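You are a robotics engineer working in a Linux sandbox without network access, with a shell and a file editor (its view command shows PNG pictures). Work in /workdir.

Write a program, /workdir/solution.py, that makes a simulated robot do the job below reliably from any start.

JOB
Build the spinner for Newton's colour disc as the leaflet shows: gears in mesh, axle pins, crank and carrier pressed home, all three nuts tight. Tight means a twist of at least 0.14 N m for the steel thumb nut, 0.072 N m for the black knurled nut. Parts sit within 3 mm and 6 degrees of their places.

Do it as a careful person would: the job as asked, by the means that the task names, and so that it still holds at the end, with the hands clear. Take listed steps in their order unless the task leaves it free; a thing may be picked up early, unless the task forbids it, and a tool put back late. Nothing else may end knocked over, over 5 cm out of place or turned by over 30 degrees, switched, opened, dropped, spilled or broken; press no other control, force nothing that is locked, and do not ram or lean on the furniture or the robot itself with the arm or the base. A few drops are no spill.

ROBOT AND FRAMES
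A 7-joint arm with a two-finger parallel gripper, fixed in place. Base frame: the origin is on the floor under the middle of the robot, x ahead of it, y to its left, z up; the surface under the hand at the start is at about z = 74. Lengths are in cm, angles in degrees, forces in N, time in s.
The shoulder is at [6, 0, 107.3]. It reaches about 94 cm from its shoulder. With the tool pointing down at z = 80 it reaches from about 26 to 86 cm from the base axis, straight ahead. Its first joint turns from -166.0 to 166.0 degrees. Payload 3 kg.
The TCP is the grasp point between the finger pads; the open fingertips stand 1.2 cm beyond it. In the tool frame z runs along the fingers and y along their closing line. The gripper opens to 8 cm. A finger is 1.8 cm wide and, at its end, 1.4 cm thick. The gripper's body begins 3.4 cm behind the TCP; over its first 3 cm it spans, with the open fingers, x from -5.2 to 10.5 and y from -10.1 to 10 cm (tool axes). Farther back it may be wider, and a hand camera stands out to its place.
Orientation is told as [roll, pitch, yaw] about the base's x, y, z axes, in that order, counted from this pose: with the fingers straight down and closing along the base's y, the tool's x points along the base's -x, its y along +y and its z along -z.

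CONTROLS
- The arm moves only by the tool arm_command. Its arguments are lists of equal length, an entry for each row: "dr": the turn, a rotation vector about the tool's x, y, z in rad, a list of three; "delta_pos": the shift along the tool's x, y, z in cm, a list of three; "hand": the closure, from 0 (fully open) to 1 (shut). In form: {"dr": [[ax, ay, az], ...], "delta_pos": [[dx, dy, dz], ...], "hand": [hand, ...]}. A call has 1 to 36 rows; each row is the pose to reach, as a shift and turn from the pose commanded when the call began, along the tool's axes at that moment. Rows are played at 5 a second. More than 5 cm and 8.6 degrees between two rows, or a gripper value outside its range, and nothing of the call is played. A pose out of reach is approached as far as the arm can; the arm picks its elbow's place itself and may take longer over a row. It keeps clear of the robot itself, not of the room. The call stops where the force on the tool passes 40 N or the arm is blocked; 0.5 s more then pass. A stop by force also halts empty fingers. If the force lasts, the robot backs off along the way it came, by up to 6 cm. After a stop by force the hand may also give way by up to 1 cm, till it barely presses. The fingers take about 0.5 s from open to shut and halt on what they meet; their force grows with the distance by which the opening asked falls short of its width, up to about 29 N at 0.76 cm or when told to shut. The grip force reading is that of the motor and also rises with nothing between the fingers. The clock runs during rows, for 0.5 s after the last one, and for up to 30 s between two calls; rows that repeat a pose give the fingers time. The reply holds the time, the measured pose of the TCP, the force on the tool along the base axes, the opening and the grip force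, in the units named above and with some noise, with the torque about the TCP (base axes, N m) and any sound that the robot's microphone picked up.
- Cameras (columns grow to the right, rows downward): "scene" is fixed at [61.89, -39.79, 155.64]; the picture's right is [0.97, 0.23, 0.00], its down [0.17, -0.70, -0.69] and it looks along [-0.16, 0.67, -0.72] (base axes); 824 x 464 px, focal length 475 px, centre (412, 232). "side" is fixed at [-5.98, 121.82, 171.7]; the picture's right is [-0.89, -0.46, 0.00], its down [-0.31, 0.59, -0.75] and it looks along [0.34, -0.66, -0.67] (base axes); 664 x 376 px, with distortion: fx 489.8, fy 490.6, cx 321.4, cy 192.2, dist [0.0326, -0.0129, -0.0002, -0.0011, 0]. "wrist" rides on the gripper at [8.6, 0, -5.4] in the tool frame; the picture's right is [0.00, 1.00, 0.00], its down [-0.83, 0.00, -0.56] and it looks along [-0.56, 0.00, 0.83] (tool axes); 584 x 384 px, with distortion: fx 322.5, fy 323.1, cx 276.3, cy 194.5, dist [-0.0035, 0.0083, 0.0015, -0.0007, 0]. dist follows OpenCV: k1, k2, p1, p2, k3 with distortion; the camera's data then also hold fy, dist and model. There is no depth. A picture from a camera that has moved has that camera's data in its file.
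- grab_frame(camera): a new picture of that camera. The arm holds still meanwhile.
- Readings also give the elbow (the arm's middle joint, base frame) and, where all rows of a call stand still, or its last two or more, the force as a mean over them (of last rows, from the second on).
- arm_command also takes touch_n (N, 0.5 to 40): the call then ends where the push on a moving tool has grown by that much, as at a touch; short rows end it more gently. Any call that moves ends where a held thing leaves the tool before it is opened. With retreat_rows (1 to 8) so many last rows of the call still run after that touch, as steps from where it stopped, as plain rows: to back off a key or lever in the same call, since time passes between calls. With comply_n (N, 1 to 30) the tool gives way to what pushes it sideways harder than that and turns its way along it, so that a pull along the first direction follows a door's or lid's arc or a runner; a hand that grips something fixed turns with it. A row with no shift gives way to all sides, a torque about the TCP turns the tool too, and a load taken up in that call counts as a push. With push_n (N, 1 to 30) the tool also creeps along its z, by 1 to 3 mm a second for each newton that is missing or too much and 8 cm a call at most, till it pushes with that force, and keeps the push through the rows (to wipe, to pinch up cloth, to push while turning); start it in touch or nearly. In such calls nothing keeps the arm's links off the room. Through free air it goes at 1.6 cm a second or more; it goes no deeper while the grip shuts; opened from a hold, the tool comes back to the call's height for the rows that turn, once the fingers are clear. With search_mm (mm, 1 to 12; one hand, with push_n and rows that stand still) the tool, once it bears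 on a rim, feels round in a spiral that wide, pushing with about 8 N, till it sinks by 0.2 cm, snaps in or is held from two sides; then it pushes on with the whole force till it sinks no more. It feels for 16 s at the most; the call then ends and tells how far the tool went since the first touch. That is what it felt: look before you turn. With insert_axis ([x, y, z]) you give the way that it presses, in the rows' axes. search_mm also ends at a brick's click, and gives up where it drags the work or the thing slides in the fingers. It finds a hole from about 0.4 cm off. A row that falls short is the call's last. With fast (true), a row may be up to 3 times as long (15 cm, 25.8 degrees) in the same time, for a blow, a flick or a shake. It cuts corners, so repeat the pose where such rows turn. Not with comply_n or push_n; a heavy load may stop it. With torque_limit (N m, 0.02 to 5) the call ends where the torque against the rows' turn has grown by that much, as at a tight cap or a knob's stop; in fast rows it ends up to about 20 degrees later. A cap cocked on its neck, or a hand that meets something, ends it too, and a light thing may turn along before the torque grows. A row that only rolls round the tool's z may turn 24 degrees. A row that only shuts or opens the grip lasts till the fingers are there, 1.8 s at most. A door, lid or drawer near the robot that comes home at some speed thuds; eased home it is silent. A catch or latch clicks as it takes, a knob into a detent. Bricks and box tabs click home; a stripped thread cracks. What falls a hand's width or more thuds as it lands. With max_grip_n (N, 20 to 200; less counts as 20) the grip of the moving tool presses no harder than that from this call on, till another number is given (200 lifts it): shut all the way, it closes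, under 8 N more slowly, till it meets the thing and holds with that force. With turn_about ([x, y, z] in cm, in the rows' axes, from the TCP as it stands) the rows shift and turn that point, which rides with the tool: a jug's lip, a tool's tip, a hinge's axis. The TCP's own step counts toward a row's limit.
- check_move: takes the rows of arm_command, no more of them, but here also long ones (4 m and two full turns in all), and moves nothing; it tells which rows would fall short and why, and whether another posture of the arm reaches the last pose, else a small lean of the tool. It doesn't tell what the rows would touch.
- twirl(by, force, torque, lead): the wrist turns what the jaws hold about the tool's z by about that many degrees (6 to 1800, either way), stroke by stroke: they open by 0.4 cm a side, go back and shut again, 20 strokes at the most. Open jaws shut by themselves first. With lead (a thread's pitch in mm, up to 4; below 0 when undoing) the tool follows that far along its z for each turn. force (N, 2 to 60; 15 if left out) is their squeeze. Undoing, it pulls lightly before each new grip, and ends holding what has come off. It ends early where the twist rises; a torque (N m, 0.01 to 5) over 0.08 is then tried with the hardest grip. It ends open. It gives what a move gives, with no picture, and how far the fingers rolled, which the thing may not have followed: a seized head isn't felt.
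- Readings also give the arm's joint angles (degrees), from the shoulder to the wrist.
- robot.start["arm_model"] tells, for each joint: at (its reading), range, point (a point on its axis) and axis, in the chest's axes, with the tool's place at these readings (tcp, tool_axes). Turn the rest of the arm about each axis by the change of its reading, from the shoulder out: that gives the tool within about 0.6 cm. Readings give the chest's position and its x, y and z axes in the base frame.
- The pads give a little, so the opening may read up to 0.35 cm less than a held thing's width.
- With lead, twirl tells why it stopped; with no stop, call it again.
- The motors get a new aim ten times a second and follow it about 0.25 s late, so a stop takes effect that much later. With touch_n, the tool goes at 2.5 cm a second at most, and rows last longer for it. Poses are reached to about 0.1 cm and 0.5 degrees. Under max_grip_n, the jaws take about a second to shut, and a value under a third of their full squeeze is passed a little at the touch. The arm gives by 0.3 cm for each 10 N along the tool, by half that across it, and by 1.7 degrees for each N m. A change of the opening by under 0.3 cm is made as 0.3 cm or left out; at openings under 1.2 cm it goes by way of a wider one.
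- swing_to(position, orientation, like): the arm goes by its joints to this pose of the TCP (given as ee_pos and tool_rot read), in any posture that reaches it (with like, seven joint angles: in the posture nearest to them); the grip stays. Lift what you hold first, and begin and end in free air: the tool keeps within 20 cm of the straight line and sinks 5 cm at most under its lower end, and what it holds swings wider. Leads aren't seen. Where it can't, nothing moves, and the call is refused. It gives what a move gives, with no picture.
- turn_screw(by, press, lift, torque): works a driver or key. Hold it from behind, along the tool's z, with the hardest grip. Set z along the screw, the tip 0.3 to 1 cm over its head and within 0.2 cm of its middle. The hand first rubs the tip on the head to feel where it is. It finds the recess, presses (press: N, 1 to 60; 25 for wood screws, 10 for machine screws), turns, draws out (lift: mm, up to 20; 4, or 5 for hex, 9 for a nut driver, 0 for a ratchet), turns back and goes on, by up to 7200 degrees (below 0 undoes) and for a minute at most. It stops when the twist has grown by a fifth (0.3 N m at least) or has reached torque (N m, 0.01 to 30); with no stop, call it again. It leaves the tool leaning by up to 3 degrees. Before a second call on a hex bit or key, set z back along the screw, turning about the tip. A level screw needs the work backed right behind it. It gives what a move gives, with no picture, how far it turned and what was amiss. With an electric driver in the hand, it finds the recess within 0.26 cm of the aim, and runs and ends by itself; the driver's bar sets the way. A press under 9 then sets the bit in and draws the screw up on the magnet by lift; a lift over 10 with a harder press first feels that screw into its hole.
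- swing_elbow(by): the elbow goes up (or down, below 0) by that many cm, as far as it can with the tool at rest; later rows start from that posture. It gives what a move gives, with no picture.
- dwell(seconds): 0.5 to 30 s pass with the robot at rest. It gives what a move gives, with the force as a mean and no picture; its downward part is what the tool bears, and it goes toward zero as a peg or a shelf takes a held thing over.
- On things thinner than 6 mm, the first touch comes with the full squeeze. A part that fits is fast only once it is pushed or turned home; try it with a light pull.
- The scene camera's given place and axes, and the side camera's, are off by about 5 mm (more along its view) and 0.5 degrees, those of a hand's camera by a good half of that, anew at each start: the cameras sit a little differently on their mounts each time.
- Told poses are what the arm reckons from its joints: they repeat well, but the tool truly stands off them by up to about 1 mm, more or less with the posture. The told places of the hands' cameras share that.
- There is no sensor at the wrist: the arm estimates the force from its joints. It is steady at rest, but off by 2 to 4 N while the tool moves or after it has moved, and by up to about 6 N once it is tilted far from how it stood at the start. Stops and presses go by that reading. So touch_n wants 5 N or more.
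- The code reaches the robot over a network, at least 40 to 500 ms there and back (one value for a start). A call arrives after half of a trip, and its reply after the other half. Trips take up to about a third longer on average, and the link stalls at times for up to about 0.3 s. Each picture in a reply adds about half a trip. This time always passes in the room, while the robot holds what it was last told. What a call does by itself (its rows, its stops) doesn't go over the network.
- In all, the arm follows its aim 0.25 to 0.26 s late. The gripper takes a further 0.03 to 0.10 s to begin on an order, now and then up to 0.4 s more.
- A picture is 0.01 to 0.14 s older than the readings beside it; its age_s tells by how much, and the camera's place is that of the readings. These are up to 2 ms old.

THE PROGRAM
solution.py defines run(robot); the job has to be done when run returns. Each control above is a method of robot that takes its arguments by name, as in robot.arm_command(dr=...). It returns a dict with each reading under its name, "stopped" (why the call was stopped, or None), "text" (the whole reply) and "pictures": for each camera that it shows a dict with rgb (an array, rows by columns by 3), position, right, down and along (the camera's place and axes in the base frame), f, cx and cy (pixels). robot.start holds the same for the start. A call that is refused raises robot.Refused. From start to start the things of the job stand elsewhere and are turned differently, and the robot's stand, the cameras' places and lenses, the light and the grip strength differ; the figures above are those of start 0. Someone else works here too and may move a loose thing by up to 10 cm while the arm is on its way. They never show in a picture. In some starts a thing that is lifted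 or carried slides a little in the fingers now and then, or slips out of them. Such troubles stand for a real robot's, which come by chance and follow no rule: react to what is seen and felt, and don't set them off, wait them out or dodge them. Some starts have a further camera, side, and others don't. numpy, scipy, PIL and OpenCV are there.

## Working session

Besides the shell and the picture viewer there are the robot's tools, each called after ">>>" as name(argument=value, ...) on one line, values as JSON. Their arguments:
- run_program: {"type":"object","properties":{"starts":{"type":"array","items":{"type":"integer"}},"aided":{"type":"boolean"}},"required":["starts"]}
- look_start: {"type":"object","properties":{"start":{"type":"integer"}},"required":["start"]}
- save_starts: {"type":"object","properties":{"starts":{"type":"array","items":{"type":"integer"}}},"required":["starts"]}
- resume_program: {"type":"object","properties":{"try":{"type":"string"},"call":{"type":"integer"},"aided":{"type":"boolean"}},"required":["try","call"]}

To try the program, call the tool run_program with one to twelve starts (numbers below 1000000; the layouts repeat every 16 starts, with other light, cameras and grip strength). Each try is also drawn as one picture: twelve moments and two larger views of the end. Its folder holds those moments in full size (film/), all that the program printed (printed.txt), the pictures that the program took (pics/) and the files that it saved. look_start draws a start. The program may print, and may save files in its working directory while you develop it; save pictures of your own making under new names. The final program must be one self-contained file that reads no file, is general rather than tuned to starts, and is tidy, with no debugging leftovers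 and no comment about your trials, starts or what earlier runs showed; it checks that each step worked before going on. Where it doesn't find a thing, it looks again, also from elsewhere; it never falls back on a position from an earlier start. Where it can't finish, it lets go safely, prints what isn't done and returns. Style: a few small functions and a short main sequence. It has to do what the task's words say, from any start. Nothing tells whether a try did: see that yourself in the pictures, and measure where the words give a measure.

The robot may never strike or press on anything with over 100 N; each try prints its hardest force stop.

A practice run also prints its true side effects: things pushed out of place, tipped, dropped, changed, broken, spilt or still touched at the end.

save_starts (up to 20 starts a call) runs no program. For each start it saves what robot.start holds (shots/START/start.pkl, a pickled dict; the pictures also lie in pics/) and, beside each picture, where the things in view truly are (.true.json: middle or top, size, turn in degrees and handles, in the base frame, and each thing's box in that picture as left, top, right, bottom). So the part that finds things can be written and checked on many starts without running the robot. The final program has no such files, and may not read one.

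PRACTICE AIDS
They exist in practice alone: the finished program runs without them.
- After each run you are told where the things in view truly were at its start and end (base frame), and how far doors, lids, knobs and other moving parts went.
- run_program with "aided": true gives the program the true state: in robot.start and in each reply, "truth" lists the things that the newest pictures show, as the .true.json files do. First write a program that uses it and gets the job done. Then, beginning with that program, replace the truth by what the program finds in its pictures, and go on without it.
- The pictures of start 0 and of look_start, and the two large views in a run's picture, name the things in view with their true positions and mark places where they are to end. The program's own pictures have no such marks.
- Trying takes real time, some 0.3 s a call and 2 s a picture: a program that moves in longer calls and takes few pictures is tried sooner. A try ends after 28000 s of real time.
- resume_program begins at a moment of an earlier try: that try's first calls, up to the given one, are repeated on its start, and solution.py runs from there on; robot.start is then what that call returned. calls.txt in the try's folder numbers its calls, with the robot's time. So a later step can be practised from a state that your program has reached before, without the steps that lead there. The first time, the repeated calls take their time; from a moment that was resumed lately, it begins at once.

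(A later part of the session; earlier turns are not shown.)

```bash
cd /workdir; mkdir -p v; cat > mont.py <<'E'
import sys, cv2, numpy as np
def mont(paths, out, cols=2, scale=1.0, crop=None, labels=None):
    ims=[]
    for i,p in enumerate(paths):
        im=cv2.imread(p) if isinstance(p,str) else p
        if crop is not None: im=im[crop[1]:crop[3],crop[0]:crop[2]]
        im=cv2.resize(im,None,fx=scale,fy=scale,interpolation=cv2.INTER_CUBIC if scale>=1 else cv2.INTER_AREA)
        if labels: cv2.putText(im,str(labels[i]),(3,14),cv2.FONT_HERSHEY_SIMPLEX,0.5,(0,255,255),1)
        ims.append(im)
    h=max(i.shape[0] for i in ims); w=max(i.shape[1] for i in ims)
    rows=(len(ims)+cols-1)//cols
    M=np.zeros((rows*h,cols*w,3),np.uint8)
    for k,im in enumerate(ims):
        r,c=divmod(k,cols); M[r*h:r*h+im.shape[0],c*w:c*w+im.shape[1]]=im
    cv2.imwrite(out,M)
E
python3 -c "
from mont import *
ss=[1,5,11,12,14,15]
mont([f'shots/{s}/pics/000_scene.png' for s in ss],'v/m.png',2,1.0,labels=ss)
"; python3 - <<'E'
import json
for s in [0,11,12,15]:
    t=json.load(open(f'/workdir/shots/{s}/pics/000_scene.true.json'))
    print([x for x in t['things'] if x['name']=='disc spindle'])
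E
```

```text
[{'name': 'disc spindle', 'centre': [26.9, 42.3, 78.7], 'size': [2.7, 2.7, 9.3], 'yaw': -32.0, 'tilt': 0, 'foot_top_z': [74.0, 83.3], 'box': [346, 175, 358, 206]}]
[{'name': 'disc spindle', 'centre': [44.6, 51.8, 75.2], 'size': [2.7, 2.7, 9.3], 'yaw': -168.0, 'tilt': 100, 'foot_top_z': [72.6, 77.8], 'box': [433, 145, 443, 175]}]
[{'name': 'disc spindle', 'centre': [10.2, 66.0, 75.2], 'size': [2.7, 2.7, 9.3], 'yaw': -54.0, 'tilt': 100, 'foot_top_z': [73.0, 77.3], 'box': [324, 124, 350, 134]}]
[{'name': 'disc spindle', 'centre': [21.0, 45.2, 75.0], 'size': [2.7, 2.7, 9.3], 'yaw': -59.0, 'tilt': 106, 'foot_top_z': [71.9, 78.1], 'box': [425, 172, 452, 182]}]
```

View /workdir/v/m.png

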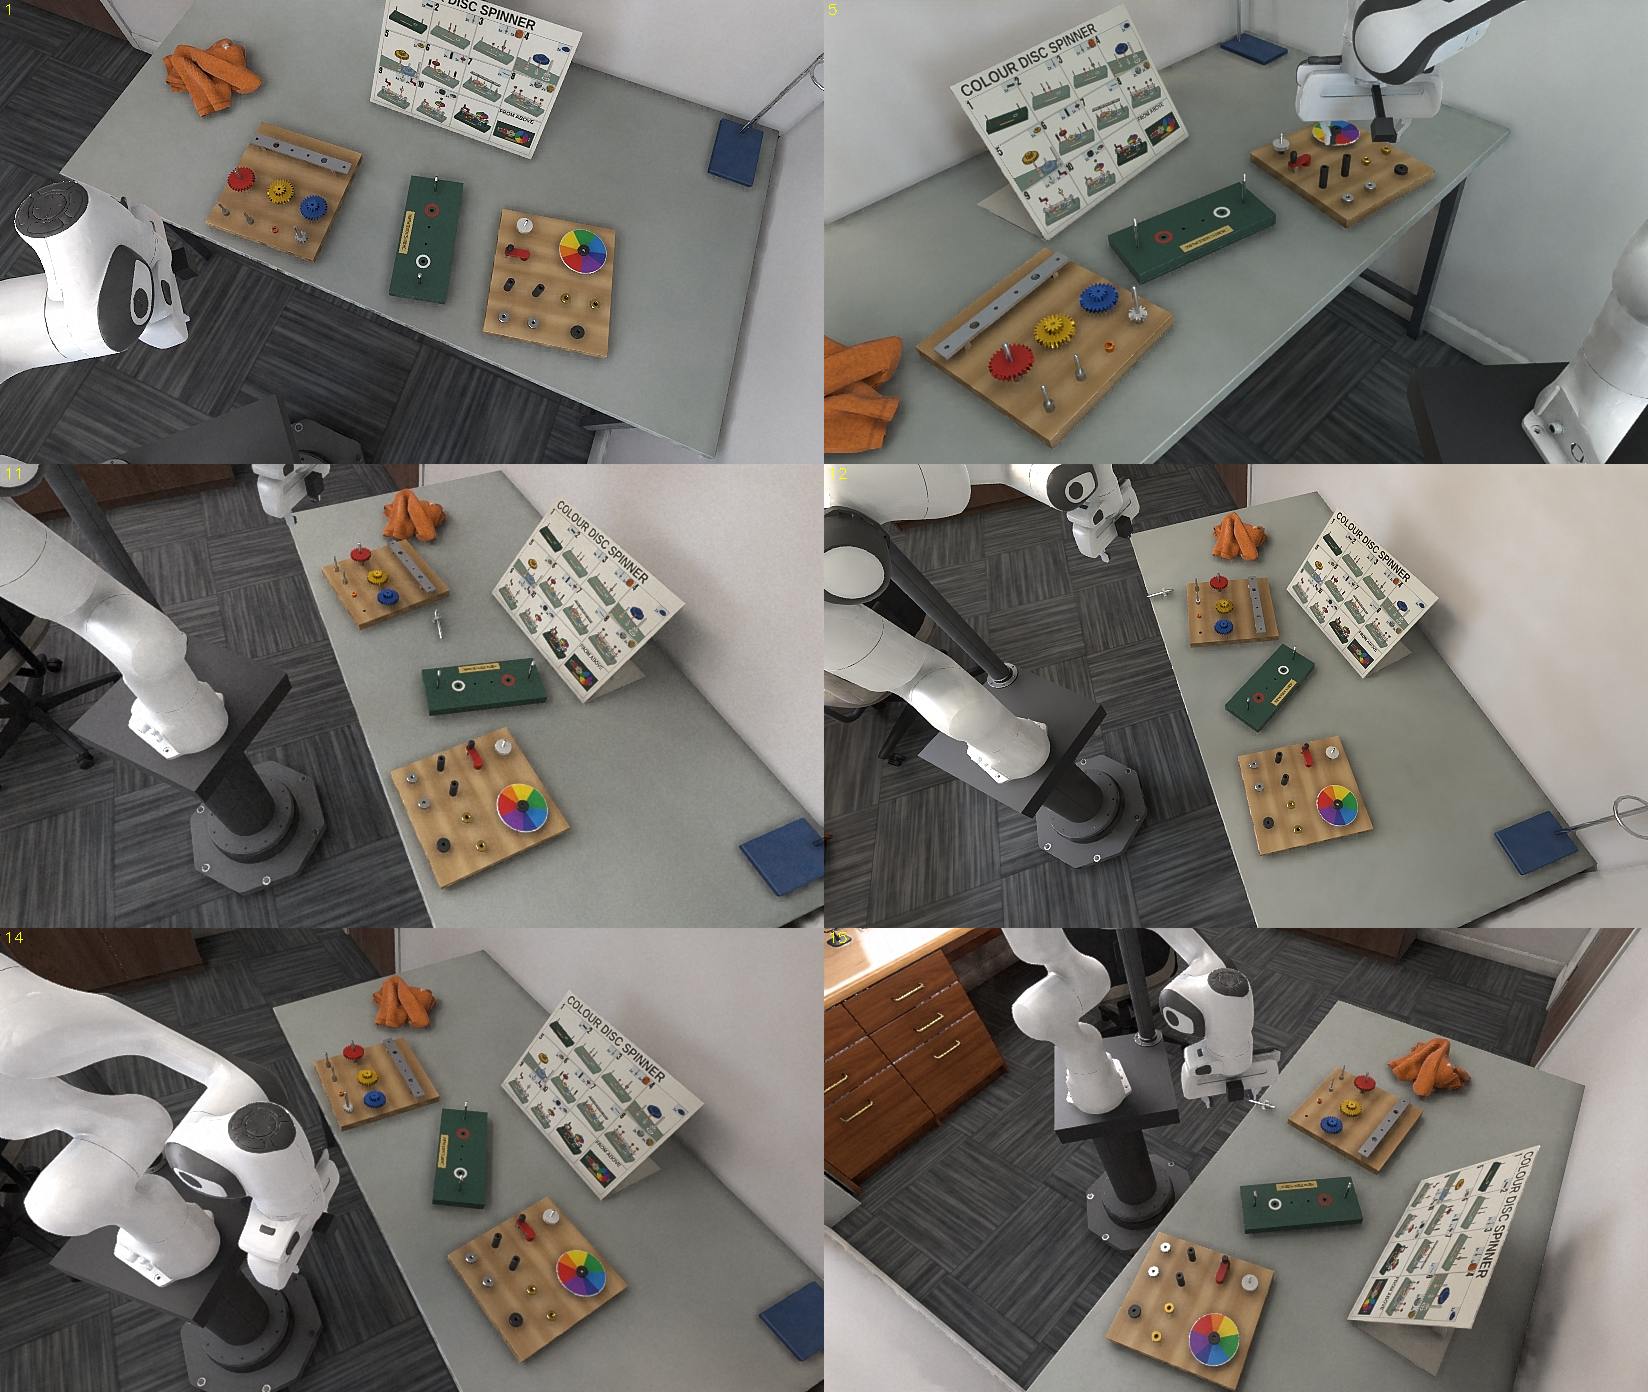

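```bash
cd /workdir; cat > geo.py <<'E'
import numpy as np, cv2, json, pickle
from scipy.spatial.transform import Rotation as Rot
R0=np.diag([-1.,1,-1])
def rot_of(rpy): return Rot.from_euler('xyz',rpy,degrees=True).as_matrix()@R0
def rpy_of(R): return Rot.from_matrix(R@R0.T).as_euler('xyz',degrees=True)
def load(png):
    c=json.load(open(png.replace('.png','.json')))
    for k in ('position','right','down','along'): c[k]=np.array(c[k])
    c['rgb']=cv2.imread(png)[:,:,::-1].copy(); return c
def KD(c): return np.array([[c['f'],0,c['cx']],[0,c.get('fy',c['f']),c['cy']],[0,0,1.]]),np.array(c.get('dist',np.zeros(5)),float)
def ray(c,uv):
    K,D=KD(c); p=cv2.undistortPoints(np.array(uv,float).reshape(-1,1,2),K,D).reshape(-1,2)
    return p[:,:1]*c['right']+p[:,1:]*c['down']+c['along']
def onz(c,uv,z):
    r=ray(c,uv); return c['position']+r*((z-c['position'][2])/r[:,2])[:,None]
def proj(c,P):
    K,D=KD(c); Q=(np.array(P,float).reshape(-1,3)-c['position'])@np.array([c['right'],c['down'],c['along']]).T
    return cv2.projectPoints(Q,np.zeros(3),np.zeros(3),K,D)[0].reshape(-1,2)
def tri(cs,uvs):
    A=np.zeros((3,3));b=np.zeros(3)
    for c,uv in zip(cs,uvs):
        r=ray(c,uv)[0]; r/=np.linalg.norm(r); M=np.eye(3)-np.outer(r,r); A+=M;b+=M@c['position']
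    return np.linalg.solve(A,b)
E
python3 - <<'E'
from geo import *
np.set_printoptions(precision=1,suppress=True)
a=load('shots/0/pics/000_scene.png'); b=load('shots/0/pics/000_side.png')
print(onz(a,[[481,163],[602,258]],74), onz(b,[[207,273],[166,174]],74))
print(tri([a,b],[[541,55],[113,233]]),tri([a,b],[[691,141],[107,112]]))
E
```

```text
[[56.6 65.8 74. ]
 [87.7 37.8 74. ]] [[55.9 64.9 74. ]
 [91.1 39.2 74. ]]
[66.  79.4 98.5] [ 97.2  47.9 100. ]
```

```bash
cd /workdir; cat > lib0.py <<'E'
import numpy as np, cv2
from scipy.spatial.transform import Rotation as Rot
R0=np.diag([-1.,1,-1])
np.set_printoptions(precision=2,suppress=True)
def rot_of(rpy): return Rot.from_euler('xyz',rpy,degrees=True).as_matrix()@R0
def rpy_of(R): return Rot.from_matrix(R@R0.T).as_euler('xyz',degrees=True)
def down(yaw,pitch=0): return rot_of([0,pitch,yaw])
class Arm:
    def __init__(s,robot):
        s.r=robot; s.take(robot.start); s.hand=0.
    def take(s,rep):
        s.rep=rep; s.p=np.array(rep['ee_pos'],float); s.R=rot_of(rep['tool_rot']); return rep
    def go(s,p,R=None,hand=None,step=4.5,**kw):
        R=s.R if R is None else R
        if hand is not None: s.hand=hand
        d=s.R.T@(np.array(p,float)-s.p); w=Rot.from_matrix(s.R.T@R).as_rotvec()
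        n=max(1,int(np.ceil(max(np.linalg.norm(d)/step,np.degrees(np.linalg.norm(w))/8.))))
        t=np.arange(1,n+1)/n
        return s.take(s.r.arm_command(dr=[list(w*k) for k in t],delta_pos=[list(d*k) for k in t],hand=[s.hand]*n,**kw))
    def cam_to(s,c,R):
        return s.go(np.array(c)-R@np.array([8.6,0,-5.4]),R)
    def pic(s,cam='wrist'):
        return s.r.grab_frame(camera=cam)['pictures'][cam]
E
cat lib0.py > solution.py; cat >> solution.py <<'E'
def run(robot):
    a=Arm(robot)
    yaw=48.5; u=np.array([np.sin(np.radians(yaw)),-np.cos(np.radians(yaw)),0]); n=np.array([-0.57,-0.65,0.5]); up=np.array([0.33,0.37,0.87])
    c=np.array([77,57.5,86.5])
    R=down(yaw,-26)
    first=True
    for du,dv,dist in [(0,0,34),(-10,6,19),(10,6,19),(10,-1,19),(-10,-1,19),(-10,-6,19),(10,-6,19)]:
        rep=a.cam_to(c+du*u+dv*up+dist*n,R)
        if first: print(rep['text'],list(rep.keys()),list(rep['pictures'])); first=False
        print(rep['ee_pos'],rep['tool_rot'],rep['stopped'],rep['time_s'])
        a.pic()
    a.go([50,35,100],down(30))
    for tgt,yw in [((54.6,34.7),38),((72,11),10),((26,57),70)]:
        R=down(yw,20)
        al=R@np.array([-.56,0,.83])
        rep=a.cam_to(np.array([*tgt,77])-al*28,R); print(rep['ee_pos'],rep['tool_rot'],rep['stopped'],rep['time_s'])
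        a.pic()
        R=down(yw,-10)
        al=R@np.array([-.56,0,.83])
        rep=a.cam_to(np.array([*tgt,77])-al*28,R); print(rep['ee_pos'],rep['tool_rot'],rep['stopped'],rep['time_s'])
        a.pic()
E
```

```text
(no output)
```

>>> run_program(starts=[0])

```text
start 0: the program ran to its end; ended at 29 s after 27 calls; force stops 0; side effects: none; picture: runs/002_start0/film.png
truly, at the start (base frame, cm): spinner base middle [54.6, 34.7, 78.6], turned 38.0 degrees; pillar middle [66.0, 16.7, 78.5], turned -148.0 degrees; flanged bush middle [72.4, 6.6, 76.9], turned -148.0 degrees; pillar middle [69.2, 11.6, 78.5], turned -148.0 degrees; flanged bush middle [75.6, 1.5, 76.9], turned -148.0 degrees; orange spacer middle [24.5, 51.1, 76.7], turned -137.0 degrees; crank spindle middle [22.5, 64.3, 79.1], turned -47.0 degrees; disc spindle middle [26.9, 42.3, 78.7], turned -32.0 degrees; blue double gear middle [34.1, 51.9, 77.9], turned -47.0 degrees; yellow double gear middle [29.0, 58.8, 77.9], turned -47.0 degrees; bridge bar middle [36.7, 65.9, 77.5], turned -47.0 degrees; colour disc middle [83.1, 10.3, 77.8], turned -148.0 degrees; axle pin middle [16.3, 59.9, 78.0], turned -137.0 degrees; steel thumb nut middle [60.5, 13.2, 76.9], turned -148.0 degrees; axle pin middle [20.4, 55.5, 78.0], turned -137.0 degrees; steel thumb nut middle [63.7, 8.1, 76.9], turned -148.0 degrees
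truly, at the end (base frame, cm): spinner base middle [54.6, 34.7, 78.6], turned 38.0 degrees; pillar middle [66.0, 16.7, 78.5], turned -148.0 degrees; flanged bush middle [72.4, 6.6, 76.9], turned -148.0 degrees; pillar middle [69.2, 11.6, 78.5], turned -148.0 degrees; flanged bush middle [75.6, 1.5, 76.9], turned -148.0 degrees; orange spacer middle [24.5, 51.1, 76.7], turned -137.0 degrees; crank spindle middle [22.5, 64.3, 79.1], turned -47.0 degrees; disc spindle middle [26.9, 42.3, 78.7], turned -32.0 degrees; blue double gear middle [34.1, 51.9, 77.9], turned -47.0 degrees; yellow double gear middle [29.0, 58.8, 77.9], turned -47.0 degrees; bridge bar middle [36.7, 65.9, 77.5], turned -47.0 degrees; colour disc middle [83.1, 10.3, 77.8], turned -148.0 degrees; axle pin middle [16.3, 59.9, 78.0], turned -137.0 degrees; steel thumb nut middle [60.5, 13.2, 76.9], turned -148.0 degrees; axle pin middle [20.4, 55.5, 78.0], turned -137.0 degrees; steel thumb nut middle [63.7, 8.1, 76.9], turned -148.0 degrees
time_s: 3.6
ee_pos: [64.29, 42.98, 102.42]
tool_rot: [-0.1, -26.1, 48.3]
wrist_force: [-0.2, 2.0, -1.9]
wrist_torque: [-0.07, -0.23, -0.3]
opening: 8.0
finger_force: 0.1
joint angles: [48.5, 23.2, -13.5, 103.1, 20.4, 30.0, -26.6]
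elbow: [20.59, 13.6, 133.19]
joints allow a turn about the tool's z of: [160.0, -230.0]
chest position: [-0.0, -0.02, 107.29]
chest axes: [[1.0, 0.0, 0.0], [0.0, 1.0, 0.0], [0.0, 0.0, 1.0]] ['stopped', 'text', 'time_s', 'ee_pos', 'tool_rot', 'wrist_force', 'wrist_torque', 'opening', 'finger_force', 'joint angles', 'elbow', "joints allow a turn about the tool's z of", 'chest position', 'chest axes', 'pictures'] []
[64.29, 42.98, 102.42] [-0.1, -26.1, 48.3] None 3.6
[67.2, 61.51, 100.26] [0.0, -25.9, 48.7] None 5.4
[76.25, 53.51, 99.97] [0.1, -25.9, 48.7] None 7.1
[80.01, 45.75, 94.09] [0.2, -25.9, 48.3] None 8.7
[65.04, 58.92, 94.07] [-0.3, -26.4, 48.3] None 10.6
[63.37, 57.17, 89.59] [0.1, -25.8, 48.8] None 12.5
[78.39, 43.85, 89.7] [0.3, -25.8, 48.5] None 14.4
[54.16, 34.33, 96.29] [0.3, 20.4, 38.3] None 17.8
[46.66, 28.56, 93.32] [0.1, -10.0, 38.1] None 19.4
[71.4, 10.86, 96.29] [-0.1, 20.0, 9.7] None 21.6
[62.05, 9.24, 93.37] [0.0, -10.4, 10.0] None 23.3
[25.72, 56.44, 96.19] [0.2, 20.0, 70.2] None 27.0
[22.67, 47.47, 93.37] [0.1, -10.1, 70.0] None 28.8
```

```bash
cd /workdir; ls runs/002_start0 runs/002_start0/pics | head -60; python3 -c "
from mont import *
import glob
f=sorted(glob.glob('runs/002_start0/pics/*wrist.png'))
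print(f)
f=f[-13:]
mont([f[1],f[2],f[4],f[3]],'v/m.png',2,1.6)
mont([f[5],f[6]],'v/m2.png',2,1.6)
"
```

```text
runs/002_start0:
calls.txt
film
film.png
pics
printed.txt
solution.py

runs/002_start0/pics:
000_scene.json
000_scene.png
000_side.json
000_side.png
000_wrist.json
000_wrist.png
002_wrist.json
002_wrist.png
005_wrist.json
005_wrist.png
007_wrist.json
007_wrist.png
009_wrist.json
009_wrist.png
012_wrist.json
012_wrist.png
014_wrist.json
014_wrist.png
016_wrist.json
016_wrist.png
020_wrist.json
020_wrist.png
022_wrist.json
022_wrist.png
024_wrist.json
024_wrist.png
027_wrist.json
027_wrist.png
030_wrist.json
030_wrist.png
032_wrist.json
032_wrist.png
['runs/002_start0/pics/000_wrist.png', 'runs/002_start0/pics/002_wrist.png', 'runs/002_start0/pics/005_wrist.png', 'runs/002_start0/pics/007_wrist.png', 'runs/002_start0/pics/009_wrist.png', 'runs/002_start0/pics/012_wrist.png', 'runs/002_start0/pics/014_wrist.png', 'runs/002_start0/pics/016_wrist.png', 'runs/002_start0/pics/020_wrist.png', 'runs/002_start0/pics/022_wrist.png', 'runs/002_start0/pics/024_wrist.png', 'runs/002_start0/pics/027_wrist.png', 'runs/002_start0/pics/030_wrist.png', 'runs/002_start0/pics/032_wrist.png']
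```

View /workdir/v/m.png

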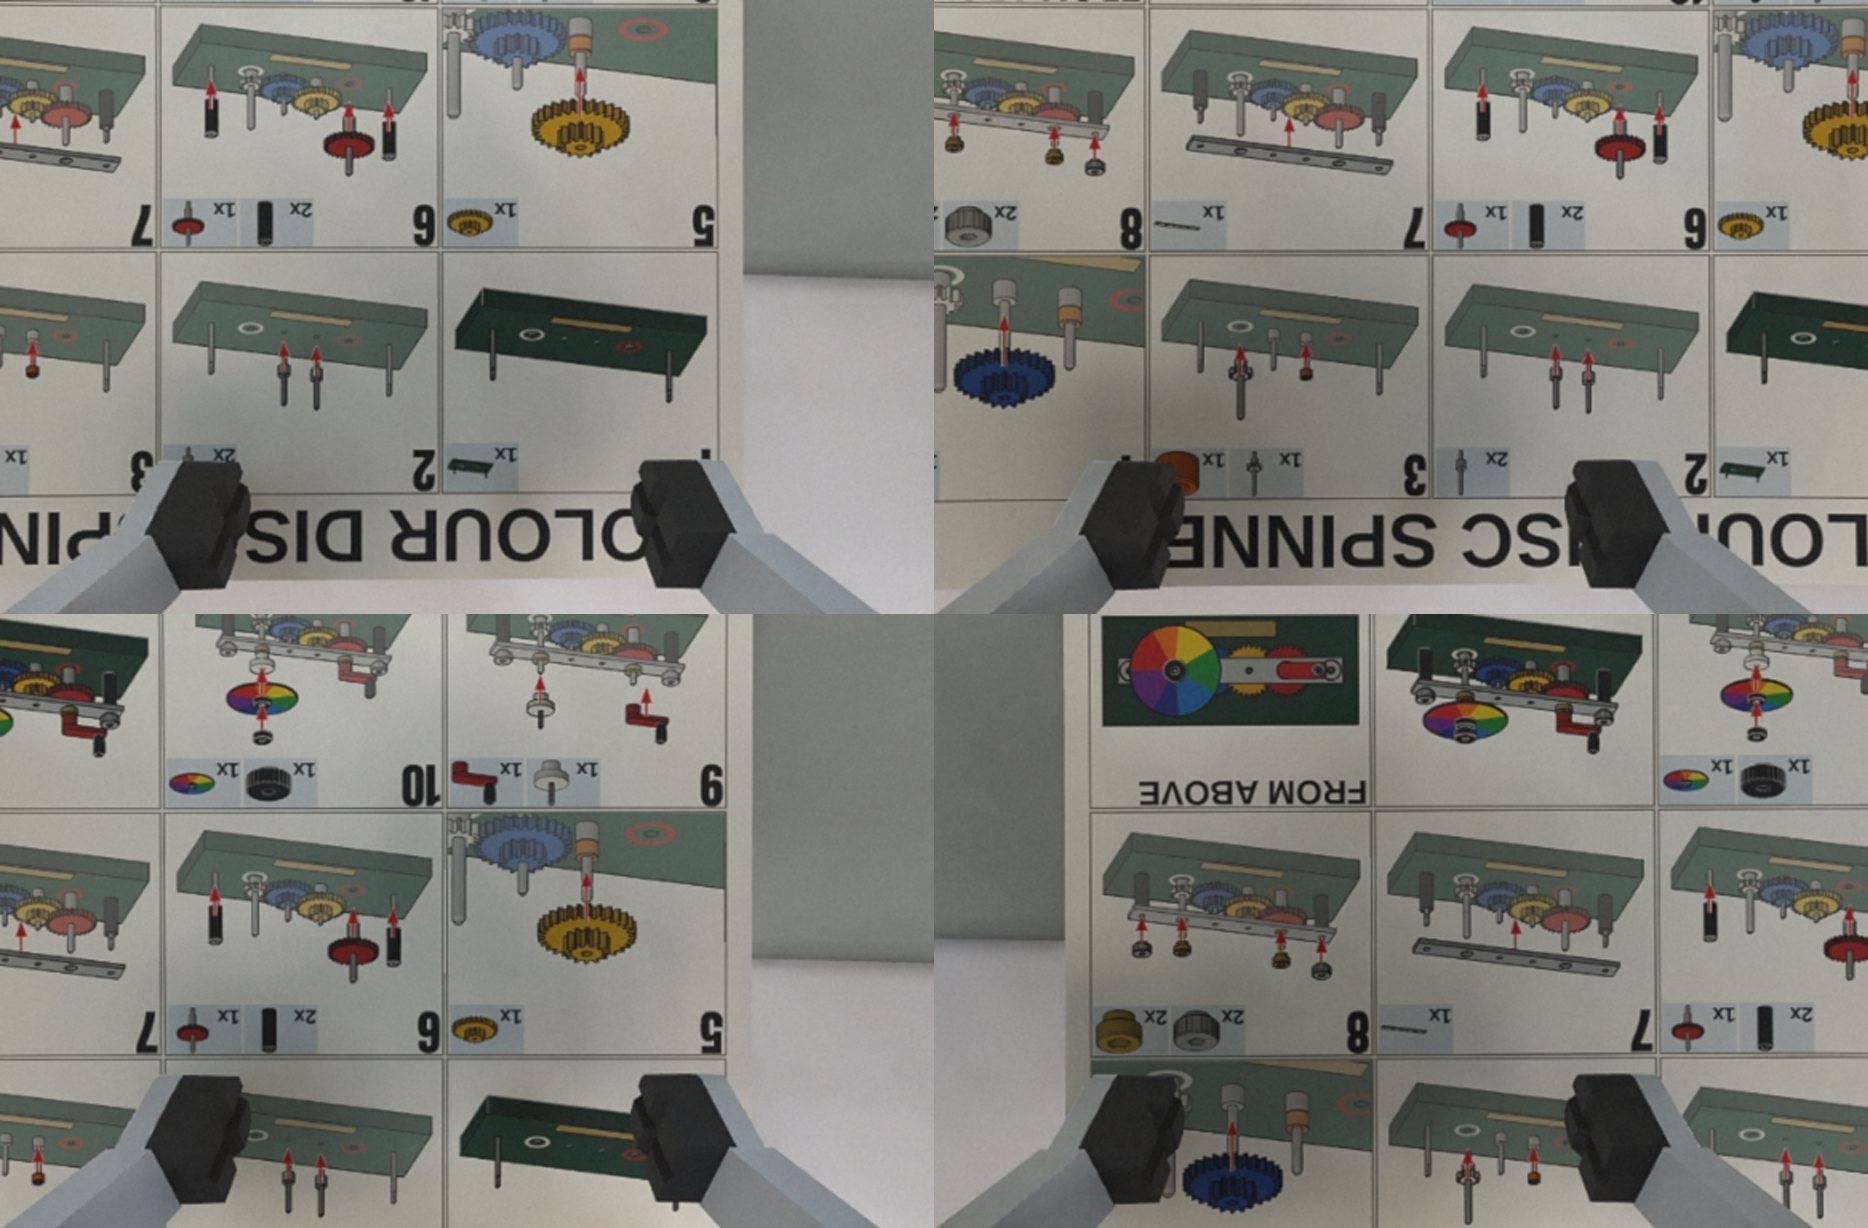

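```bash
cd /workdir; python3 -c "
from mont import *
import glob
f=sorted(glob.glob('runs/002_start0/pics/*wrist.png'))
mont(f[-6:],'v/m.png',2,1.5)
"; cat runs/002_start0/calls.txt | head -8
```

```text
1 3.6 s arm_command
2 3.7 s grab_frame
3 5.4 s arm_command
4 5.5 s grab_frame
5 7.1 s arm_command
6 7.2 s grab_frame
7 8.7 s arm_command
8 8.8 s grab_frame
```

View /workdir/v/m.png

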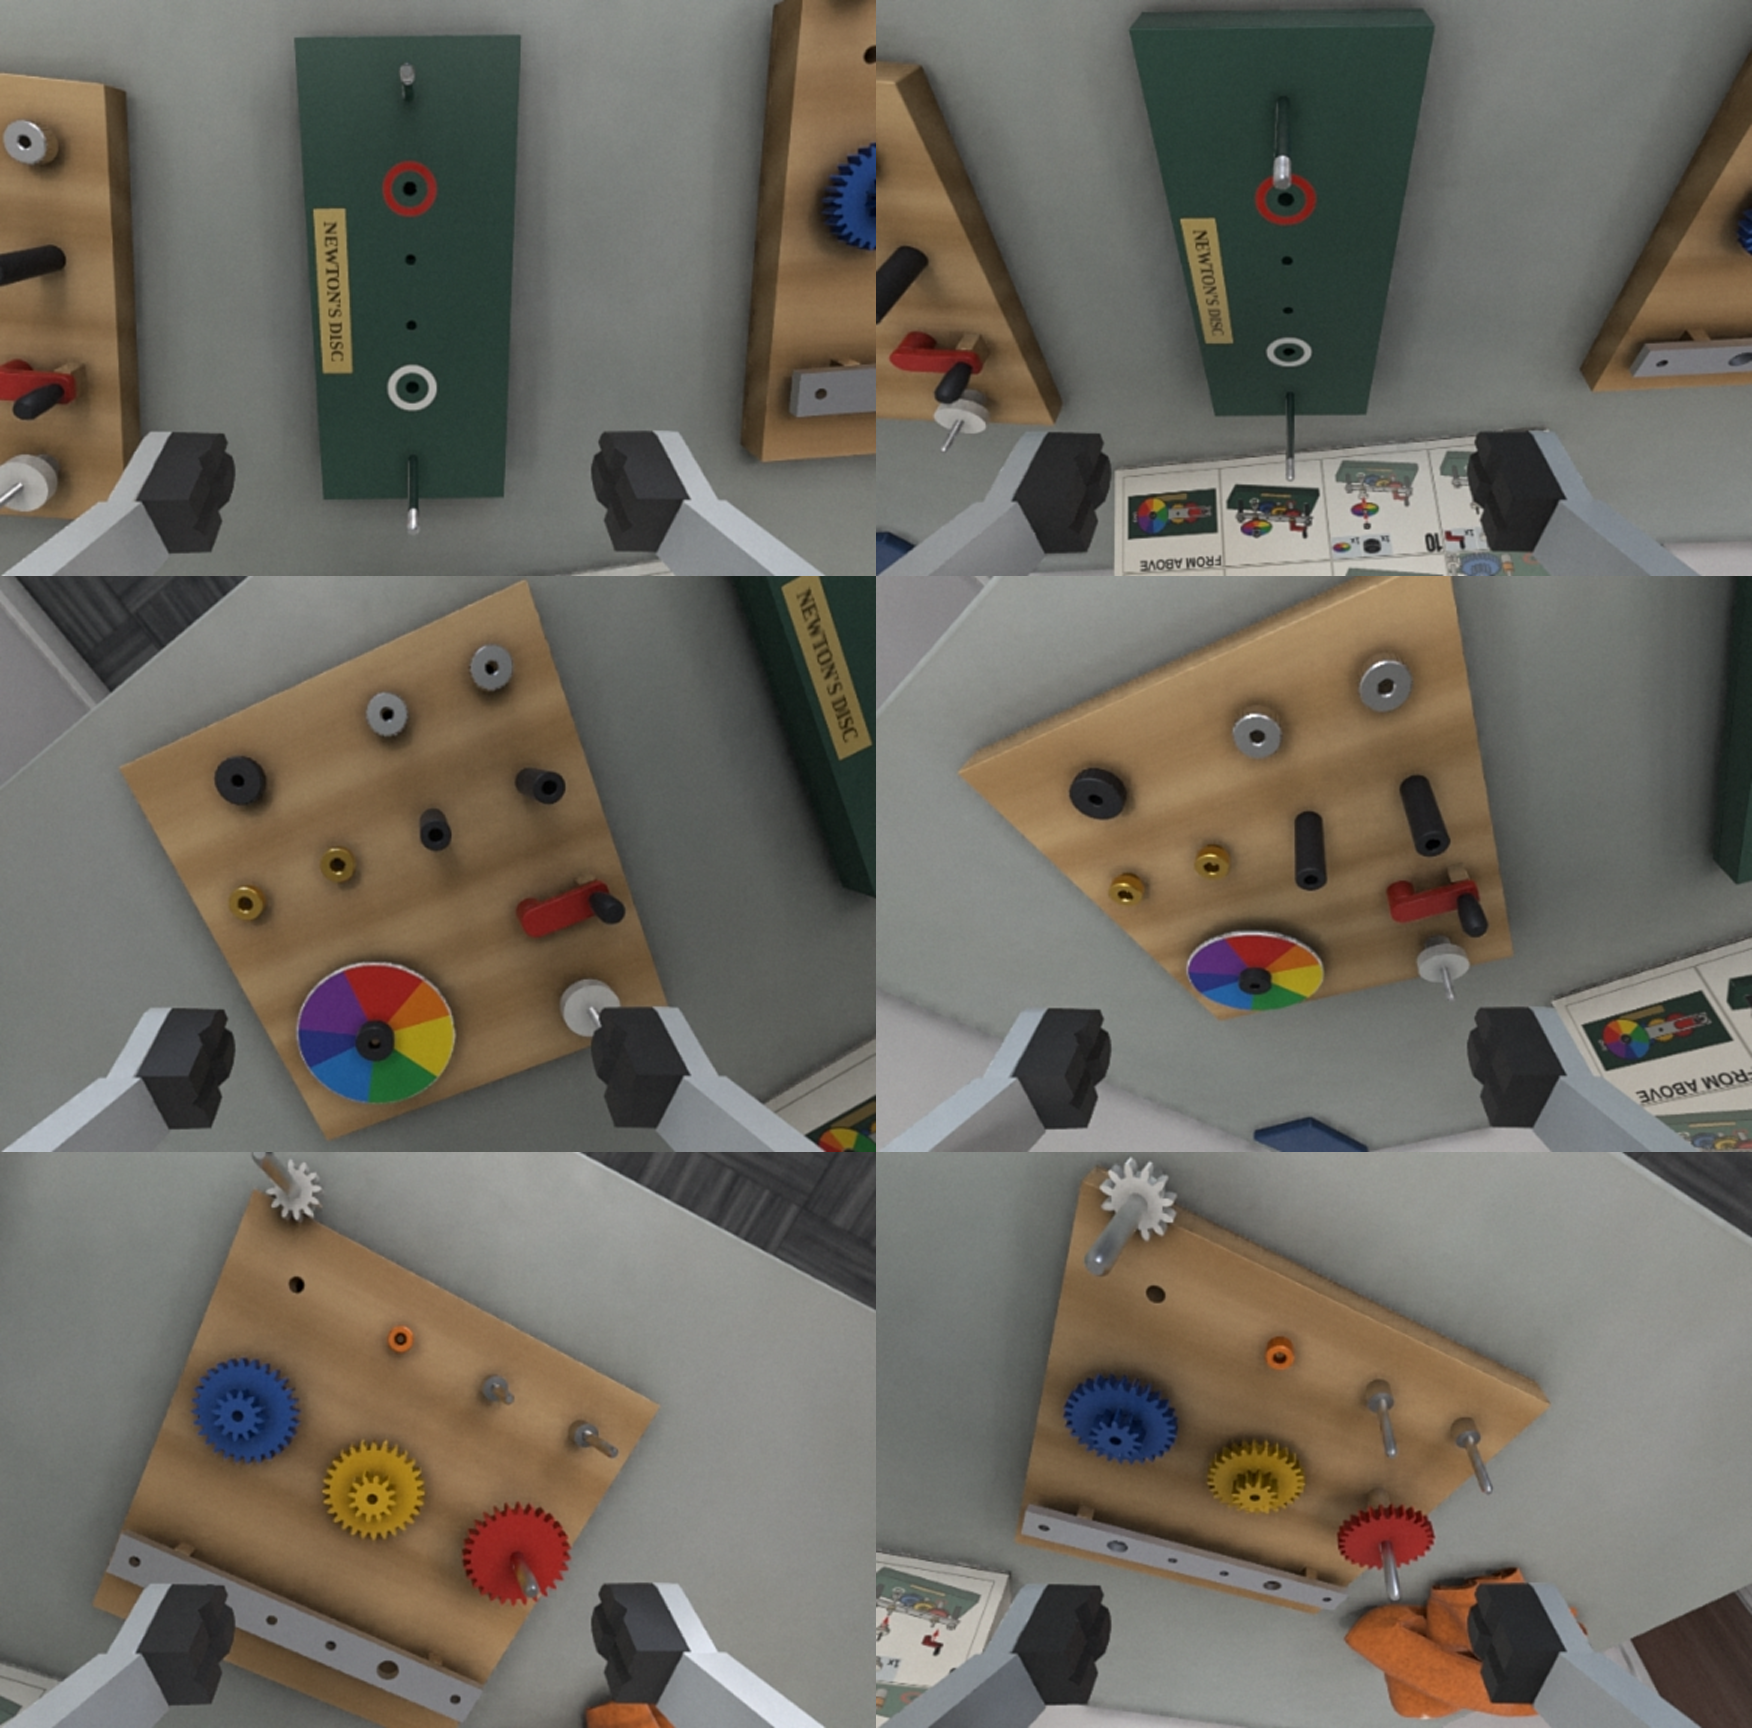

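>>> save_starts(starts=[16,17,18,19,20,21,22,23,24,25,26,27,28,29,30,31,43,44,47,1000])

```text
shots/16: start.pkl, pics/000_scene.true.json, pics/000_wrist.true.json, pics/000_side.true.json
shots/17: start.pkl, pics/000_scene.true.json, pics/000_wrist.true.json, pics/000_side.true.json
shots/18: start.pkl, pics/000_scene.true.json, pics/000_wrist.true.json, pics/000_side.true.json
shots/19: start.pkl, pics/000_scene.true.json, pics/000_wrist.true.json, pics/000_side.true.json
shots/20: start.pkl, pics/000_scene.true.json, pics/000_wrist.true.json, pics/000_side.true.json
shots/21: start.pkl, pics/000_scene.true.json, pics/000_wrist.true.json, pics/000_side.true.json
shots/22: start.pkl, pics/000_scene.true.json, pics/000_wrist.true.json, pics/000_side.true.json
shots/23: start.pkl, pics/000_scene.true.json, pics/000_wrist.true.json, pics/000_side.true.json
shots/24: start.pkl, pics/000_scene.true.json, pics/000_wrist.true.json, pics/000_side.true.json
shots/25: start.pkl, pics/000_scene.true.json, pics/000_wrist.true.json, pics/000_side.true.json
shots/26: start.pkl, pics/000_scene.true.json, pics/000_wrist.true.json, pics/000_side.true.json
shots/27: start.pkl, pics/000_scene.true.json, pics/000_wrist.true.json, pics/000_side.true.json
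shots/28: start.pkl, pics/000_scene.true.json, pics/000_wrist.true.json, pics/000_side.true.json
shots/29: start.pkl, pics/000_scene.true.json, pics/000_wrist.true.json, pics/000_side.true.json
shots/30: start.pkl, pics/000_scene.true.json, pics/000_wrist.true.json, pics/000_side.true.json
shots/31: start.pkl, pics/000_scene.true.json, pics/000_wrist.true.json, pics/000_side.true.json
shots/43: start.pkl, pics/000_scene.true.json, pics/000_wrist.true.json, pics/000_side.true.json
shots/44: start.pkl, pics/000_scene.true.json, pics/000_wrist.true.json, pics/000_side.true.json
shots/47: start.pkl, pics/000_scene.true.json, pics/000_wrist.true.json, pics/000_side.true.json
shots/1000: start.pkl, pics/000_scene.true.json, pics/000_wrist.true.json, pics/000_side.true.json
```

```bash
cd /workdir; python3 - <<'E'
import json,pickle,glob,os,numpy as np
ss=sorted(int(s) for s in os.listdir('shots'))
for s in sorted(ss,key=lambda s:(s%16,s)):
    d=pickle.load(open(f'shots/{s}/start.pkl','rb'))
    t=json.load(open(f'shots/{s}/pics/000_scene.true.json'))['things']
    g=lambda n:[x for x in t if x['name']==n][0]
    sp=g('disc spindle'); b=g('spinner base'); y=g('yellow double gear')
    a=np.radians(y['yaw']); M=np.array([[np.cos(a),np.sin(a)],[-np.sin(a),np.cos(a)]])
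    print(s%16,s,'base',b['centre'][:2],b['yaw'],'Y',y['centre'][:2],y['yaw'],'sp',sp['centre'],sp['tilt'],sp['yaw'],np.round(M@(np.array(sp['centre'][:2])-y['centre'][:2]),1),'disc',g('colour disc')['centre'][:2],len(d['pictures']), sorted(set(x['name'] for x in t)-{'spinner base','pillar','flanged bush','orange spacer','crank spindle','disc spindle','blue double gear','yellow double gear','bridge bar','colour disc','axle pin','steel thumb nut'}))
E
```

```text
0 0 base [54.6, 34.7] 38.0 Y [29.0, 58.8] -47.0 sp [26.9, 42.3, 78.7] 0 -32.0 [ 10.6 -12.8] disc [83.1, 10.3] 3 []
0 16 base [54.6, 34.7] 38.0 Y [29.0, 58.8] -47.0 sp [26.9, 42.3, 78.7] 0 -32.0 [ 10.6 -12.8] disc [83.1, 10.3] 3 []
1 1 base [56.6, 41.0] -121.0 Y [29.8, 62.5] -41.0 sp [31.0, 50.1, 79.1] 0 -41.0 [ 9.  -8.6] disc [86.0, 25.3] 3 []
1 17 base [56.6, 41.0] -121.0 Y [29.8, 62.5] -41.0 sp [31.0, 50.1, 79.1] 0 -41.0 [ 9.  -8.6] disc [86.0, 25.3] 3 []
2 2 base [53.8, 58.3] 60.0 Y [21.2, 74.3] -49.0 sp [12.0, 65.1, 78.7] 0 -13.0 [  0.9 -13. ] disc [77.8, 29.7] 3 []
2 18 base [53.8, 58.3] 60.0 Y [21.2, 74.3] -49.0 sp [12.0, 65.1, 78.7] 0 -13.0 [  0.9 -13. ] disc [77.8, 29.7] 3 []
3 3 base [46.3, 43.3] 64.0 Y [22.1, 61.1] -56.0 sp [20.0, 48.9, 79.1] 0 -56.0 [ 8.9 -8.6] disc [74.0, 18.8] 3 []
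3 19 base [46.3, 43.3] 64.0 Y [22.1, 61.1] -56.0 sp [20.0, 48.9, 79.1] 0 -56.0 [ 8.9 -8.6] disc [74.0, 18.8] 3 []
4 4 base [50.7, 39.6] 27.0 Y [20.1, 61.3] -50.0 sp [19.3, 48.9, 79.1] 0 -50.0 [ 9.  -8.6] disc [81.8, 15.9] 3 []
4 20 base [50.7, 39.7] 27.0 Y [20.1, 61.3] -50.0 sp [19.3, 49.0, 79.1] 0 -50.0 [ 8.9 -8.5] disc [81.8, 15.9] 3 []
5 5 base [47.3, 53.9] -58.0 Y [23.1, 74.2] -36.0 sp [25.4, 62.1, 79.1] 0 -36.0 [ 9.  -8.4] disc [75.4, 23.8] 3 []
5 21 base [47.3, 53.9] -58.0 Y [23.1, 74.2] -36.0 sp [25.4, 62.1, 79.1] 0 -36.0 [ 9.  -8.4] disc [75.4, 23.8] 3 []
6 6 base [43.7, 50.6] 128.0 Y [11.1, 68.1] -33.0 sp [14.0, 56.1, 79.1] 0 -33.0 [ 9.  -8.5] disc [72.3, 25.1] 3 []
6 22 base [43.7, 50.6] 128.0 Y [11.1, 68.1] -33.0 sp [14.0, 56.1, 79.1] 0 -33.0 [ 9.  -8.5] disc [72.3, 25.1] 3 []
7 7 base [41.9, 38.6] 18.0 Y [19.1, 63.2] -48.0 sp [18.9, 50.9, 79.1] 0 -48.0 [ 9.  -8.4] disc [77.1, 21.0] 3 []
7 23 base [41.9, 38.6] 18.0 Y [19.1, 63.2] -48.0 sp [18.9, 50.9, 79.1] 0 -48.0 [ 9.  -8.4] disc [77.1, 21.0] 3 []
8 8 base [60.3, 55.2] -132.0 Y [34.4, 72.5] -40.0 sp [32.7, 57.3, 78.7] 0 89.0 [  8.5 -12.7] disc [90.1, 30.2] 3 []
8 24 base [60.3, 55.2] -132.0 Y [34.4, 72.5] -40.0 sp [32.7, 57.3, 78.7] 0 89.0 [  8.5 -12.7] disc [90.1, 30.2] 3 []
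8 1000 base [60.3, 55.2] -132.0 Y [34.4, 72.5] -40.0 sp [32.7, 57.3, 78.7] 0 89.0 [  8.5 -12.7] disc [90.1, 30.2] 3 []
9 9 base [67.8, 37.0] 59.0 Y [40.2, 54.9] -20.0 sp [37.5, 42.2, 78.7] 0 -14.0 [  1.8 -12.9] disc [94.4, 11.3] 3 []
9 25 base [67.8, 37.0] 59.0 Y [40.2, 54.9] -20.0 sp [37.5, 42.2, 78.7] 0 -14.0 [  1.8 -12.9] disc [94.4, 11.3] 3 []
10 10 base [54.9, 46.9] -54.0 Y [26.5, 68.0] -48.0 sp [26.1, 55.6, 79.1] 0 -48.0 [ 8.9 -8.6] disc [78.9, 19.4] 3 []
10 26 base [54.9, 46.9] -54.0 Y [26.5, 68.0] -48.0 sp [26.1, 55.6, 79.1] 0 -48.0 [ 8.9 -8.6] disc [78.9, 19.4] 3 []
11 11 base [62.1, 37.1] -148.0 Y [22.7, 59.2] -37.0 sp [44.6, 51.8, 75.2] 100 -168.0 [21.9  7.3] disc [79.5, 10.8] 3 []
11 27 base [62.1, 37.1] -148.0 Y [22.7, 59.2] -37.0 sp [44.6, 51.8, 75.2] 100 -168.0 [21.9  7.3] disc [79.5, 10.8] 3 []
11 43 base [62.2, 37.1] -148.0 Y [22.7, 59.2] -37.0 sp [44.6, 51.8, 75.2] 100 -168.0 [21.9  7.3] disc [79.5, 10.8] 3 []
12 12 base [58.9, 47.7] 76.0 Y [33.6, 68.1] -59.0 sp [10.2, 66.0, 75.2] 100 -54.0 [-10.3 -21.1] disc [87.3, 22.0] 3 []
12 28 base [58.9, 47.7] 76.0 Y [33.6, 68.1] -59.0 sp [10.2, 66.0, 75.2] 100 -54.0 [-10.3 -21.1] disc [87.3, 22.0] 3 []
12 44 base [58.9, 47.7] 76.0 Y [33.6, 68.1] -59.0 sp [10.2, 66.0, 75.2] 100 -54.0 [-10.3 -21.1] disc [87.3, 22.0] 3 []
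13 13 base [69.1, 44.1] -151.0 Y [37.9, 65.1] -48.0 sp [34.4, 49.6, 78.7] 0 167.0 [  9.2 -13. ] disc [88.3, 19.8] 3 []
13 29 base [69.1, 44.1] -151.0 Y [37.9, 65.1] -48.0 sp [34.4, 49.6, 78.7] 0 167.0 [  9.2 -13. ] disc [88.3, 19.8] 3 []
14 14 base [56.5, 43.2] -77.0 Y [25.0, 59.0] -48.0 sp [24.7, 46.6, 79.1] 0 -48.0 [ 9.  -8.5] disc [88.2, 21.4] 3 ['red crank']
14 30 base [56.5, 43.2] -77.0 Y [25.0, 59.0] -48.0 sp [24.7, 46.6, 79.1] 0 -48.0 [ 9.  -8.5] disc [88.2, 21.4] 3 []
15 15 base [55.2, 45.5] -97.0 Y [30.2, 68.2] -52.0 sp [21.0, 45.2, 75.0] 106 -59.0 [ 12.5 -21.4] disc [81.5, 19.1] 3 []
15 31 base [55.2, 45.5] -98.0 Y [30.2, 68.2] -52.0 sp [21.0, 45.2, 75.0] 106 -59.0 [ 12.5 -21.4] disc [81.5, 19.1] 3 []
15 47 base [55.2, 45.5] -97.0 Y [30.2, 68.2] -52.0 sp [21.0, 45.2, 75.0] 106 -59.0 [ 12.5 -21.4] disc [81.5, 19.1] 3 []
```

```bash
cd /workdir; python3 - <<'E'
import json,pickle,glob,os,numpy as np
np.set_printoptions(precision=1,suppress=True,linewidth=200)
for s in range(16):
    d=pickle.load(open(f'shots/{s}/start.pkl','rb'))
    t=json.load(open(f'shots/{s}/pics/000_scene.true.json'))['things']
    sh=np.array(d['arm_model']['point'][0][:2])
    o=[]
    for x in t:
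        c=np.array(x['centre'][:2])
        if x['name']=='spinner base':
            u=np.array([np.cos(np.radians(x['yaw'])),np.sin(np.radians(x['yaw']))])
            o.append('base %.0f/%.0f/%.0f'%tuple(np.linalg.norm(c+k*u-sh) for k in(-10.8,0,10.8)))
        else: o.append(''.join(w[:2] for w in x['name'].split())+' %.0f'%np.linalg.norm(c-sh))
    print(s,sh,' '.join(o))
m=d['arm_model']; P=np.array(m['point']); print(np.linalg.norm(np.diff(P,axis=0),axis=1), np.linalg.norm(P[3]-P[0]),np.linalg.norm(P[4]-P[3]))
E
```

```text
0 [6. 0.] base 49/60/71 pi 62 flbu 67 pi 64 flbu 70 orsp 54 crsp 66 disp 47 bldoge 59 yedoge 63 brba 73 codi 78 axpi 61 stthnu 56 axpi 57 stthnu 58
1 [6. 0.] base 75/65/55 pi 66 flbu 74 pi 70 flbu 78 orsp 58 crsp 69 disp 56 bldoge 63 yedoge 67 brba 77 codi 84 axpi 63 stthnu 61 axpi 60 stthnu 65
2 [6. 0.] base 65/75/86 pi 65 flbu 66 pi 66 flbu 68 orsp 68 crsp 80 disp 65 bldoge 70 yedoge 76 brba 84 codi 78 axpi 76 stthnu 59 axpi 72 stthnu 59
3 [6. 0.] base 49/59/70 pi 54 flbu 60 pi 57 flbu 64 orsp 55 crsp 68 disp 51 bldoge 57 yedoge 63 brba 71 codi 71 axpi 64 stthnu 48 axpi 60 stthnu 51
4 [6. 0.] base 49/60/70 pi 63 flbu 66 pi 64 flbu 69 orsp 55 crsp 68 disp 51 bldoge 57 yedoge 63 brba 72 codi 77 axpi 63 stthnu 56 axpi 59 stthnu 58
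5 [6. 0.] base 72/68/65 pi 60 flbu 62 pi 61 flbu 64 orsp 67 crsp 79 disp 65 bldoge 72 yedoge 76 brba 86 codi 73 axpi 73 stthnu 53 axpi 70 stthnu 54
6 [6. 0.] base 61/63/67 pi 55 flbu 60 pi 57 flbu 63 orsp 60 crsp 72 disp 57 bldoge 64 yedoge 68 brba 78 codi 71 axpi 67 stthnu 49 axpi 63 stthnu 51
7 [6. 0.] base 44/53/62 pi 56 flbu 65 pi 60 flbu 69 orsp 56 crsp 69 disp 53 bldoge 59 yedoge 65 brba 73 codi 74 axpi 65 stthnu 51 axpi 60 stthnu 56
8 [6. 0.] base 88/77/67 pi 72 flbu 80 pi 75 flbu 84 orsp 69 crsp 80 disp 63 bldoge 75 yedoge 78 brba 88 codi 89 axpi 74 stthnu 67 axpi 71 stthnu 71
9 [6. 0.] base 63/72/82 pi 75 flbu 78 pi 76 flbu 80 orsp 57 crsp 62 disp 53 bldoge 66 yedoge 65 brba 75 codi 89 axpi 55 stthnu 68 axpi 56 stthnu 70
10 [6. 0.] base 70/68/67 pi 58 flbu 65 pi 62 flbu 69 orsp 63 crsp 75 disp 59 bldoge 66 yedoge 71 brba 80 codi 75 axpi 70 stthnu 53 axpi 66 stthnu 56
11 [6. 0.] base 78/67/56 pi 57 flbu 64 pi 60 flbu 69 orsp 53 crsp 64 disp 65 bldoge 58 yedoge 62 brba 71 codi 74 axpi 58 stthnu 52 axpi 55 stthnu 56
12 [6. 0.] base 63/71/80 pi 69 flbu 73 pi 71 flbu 76 orsp 65 crsp 78 disp 66 bldoge 68 yedoge 73 brba 82 codi 84 axpi 73 stthnu 63 axpi 69 stthnu 65
13 [6. 0.] base 88/77/66 pi 68 flbu 74 pi 71 flbu 78 orsp 64 crsp 75 disp 57 bldoge 69 yedoge 72 brba 82 codi 85 axpi 69 stthnu 62 axpi 66 stthnu 65
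14 [6. 0.] base 72/66/62 pi 68 flbu 75 pi 71 flbu 79 crsp 66 disp 50 bldoge 57 yedoge 62 brba 71 codi 85 axpi 61 stthnu 62 axpi 57 stthnu 66 recr 75
15 [6. 0.] base 76/67/59 pi 60 flbu 68 pi 64 flbu 73 orsp 64 crsp 76 disp 48 bldoge 67 yedoge 72 brba 81 codi 78 axpi 71 stthnu 55 axpi 67 stthnu 59
[ 0.  31.6  8.2 39.3  0.  13.9] 32.65887168902196 39.28121306680841
```

```bash
cd /workdir; python3 -c "
from mont import *
im=cv2.imread('runs/002_start0/pics/020_wrist.png')
g=(255*(im/255.)**0.55).astype(np.uint8)
mont([g[275:384,70:180],g[275:384,380:490]],'v/m.png',2,6)
"
```

```text
(no output)
```

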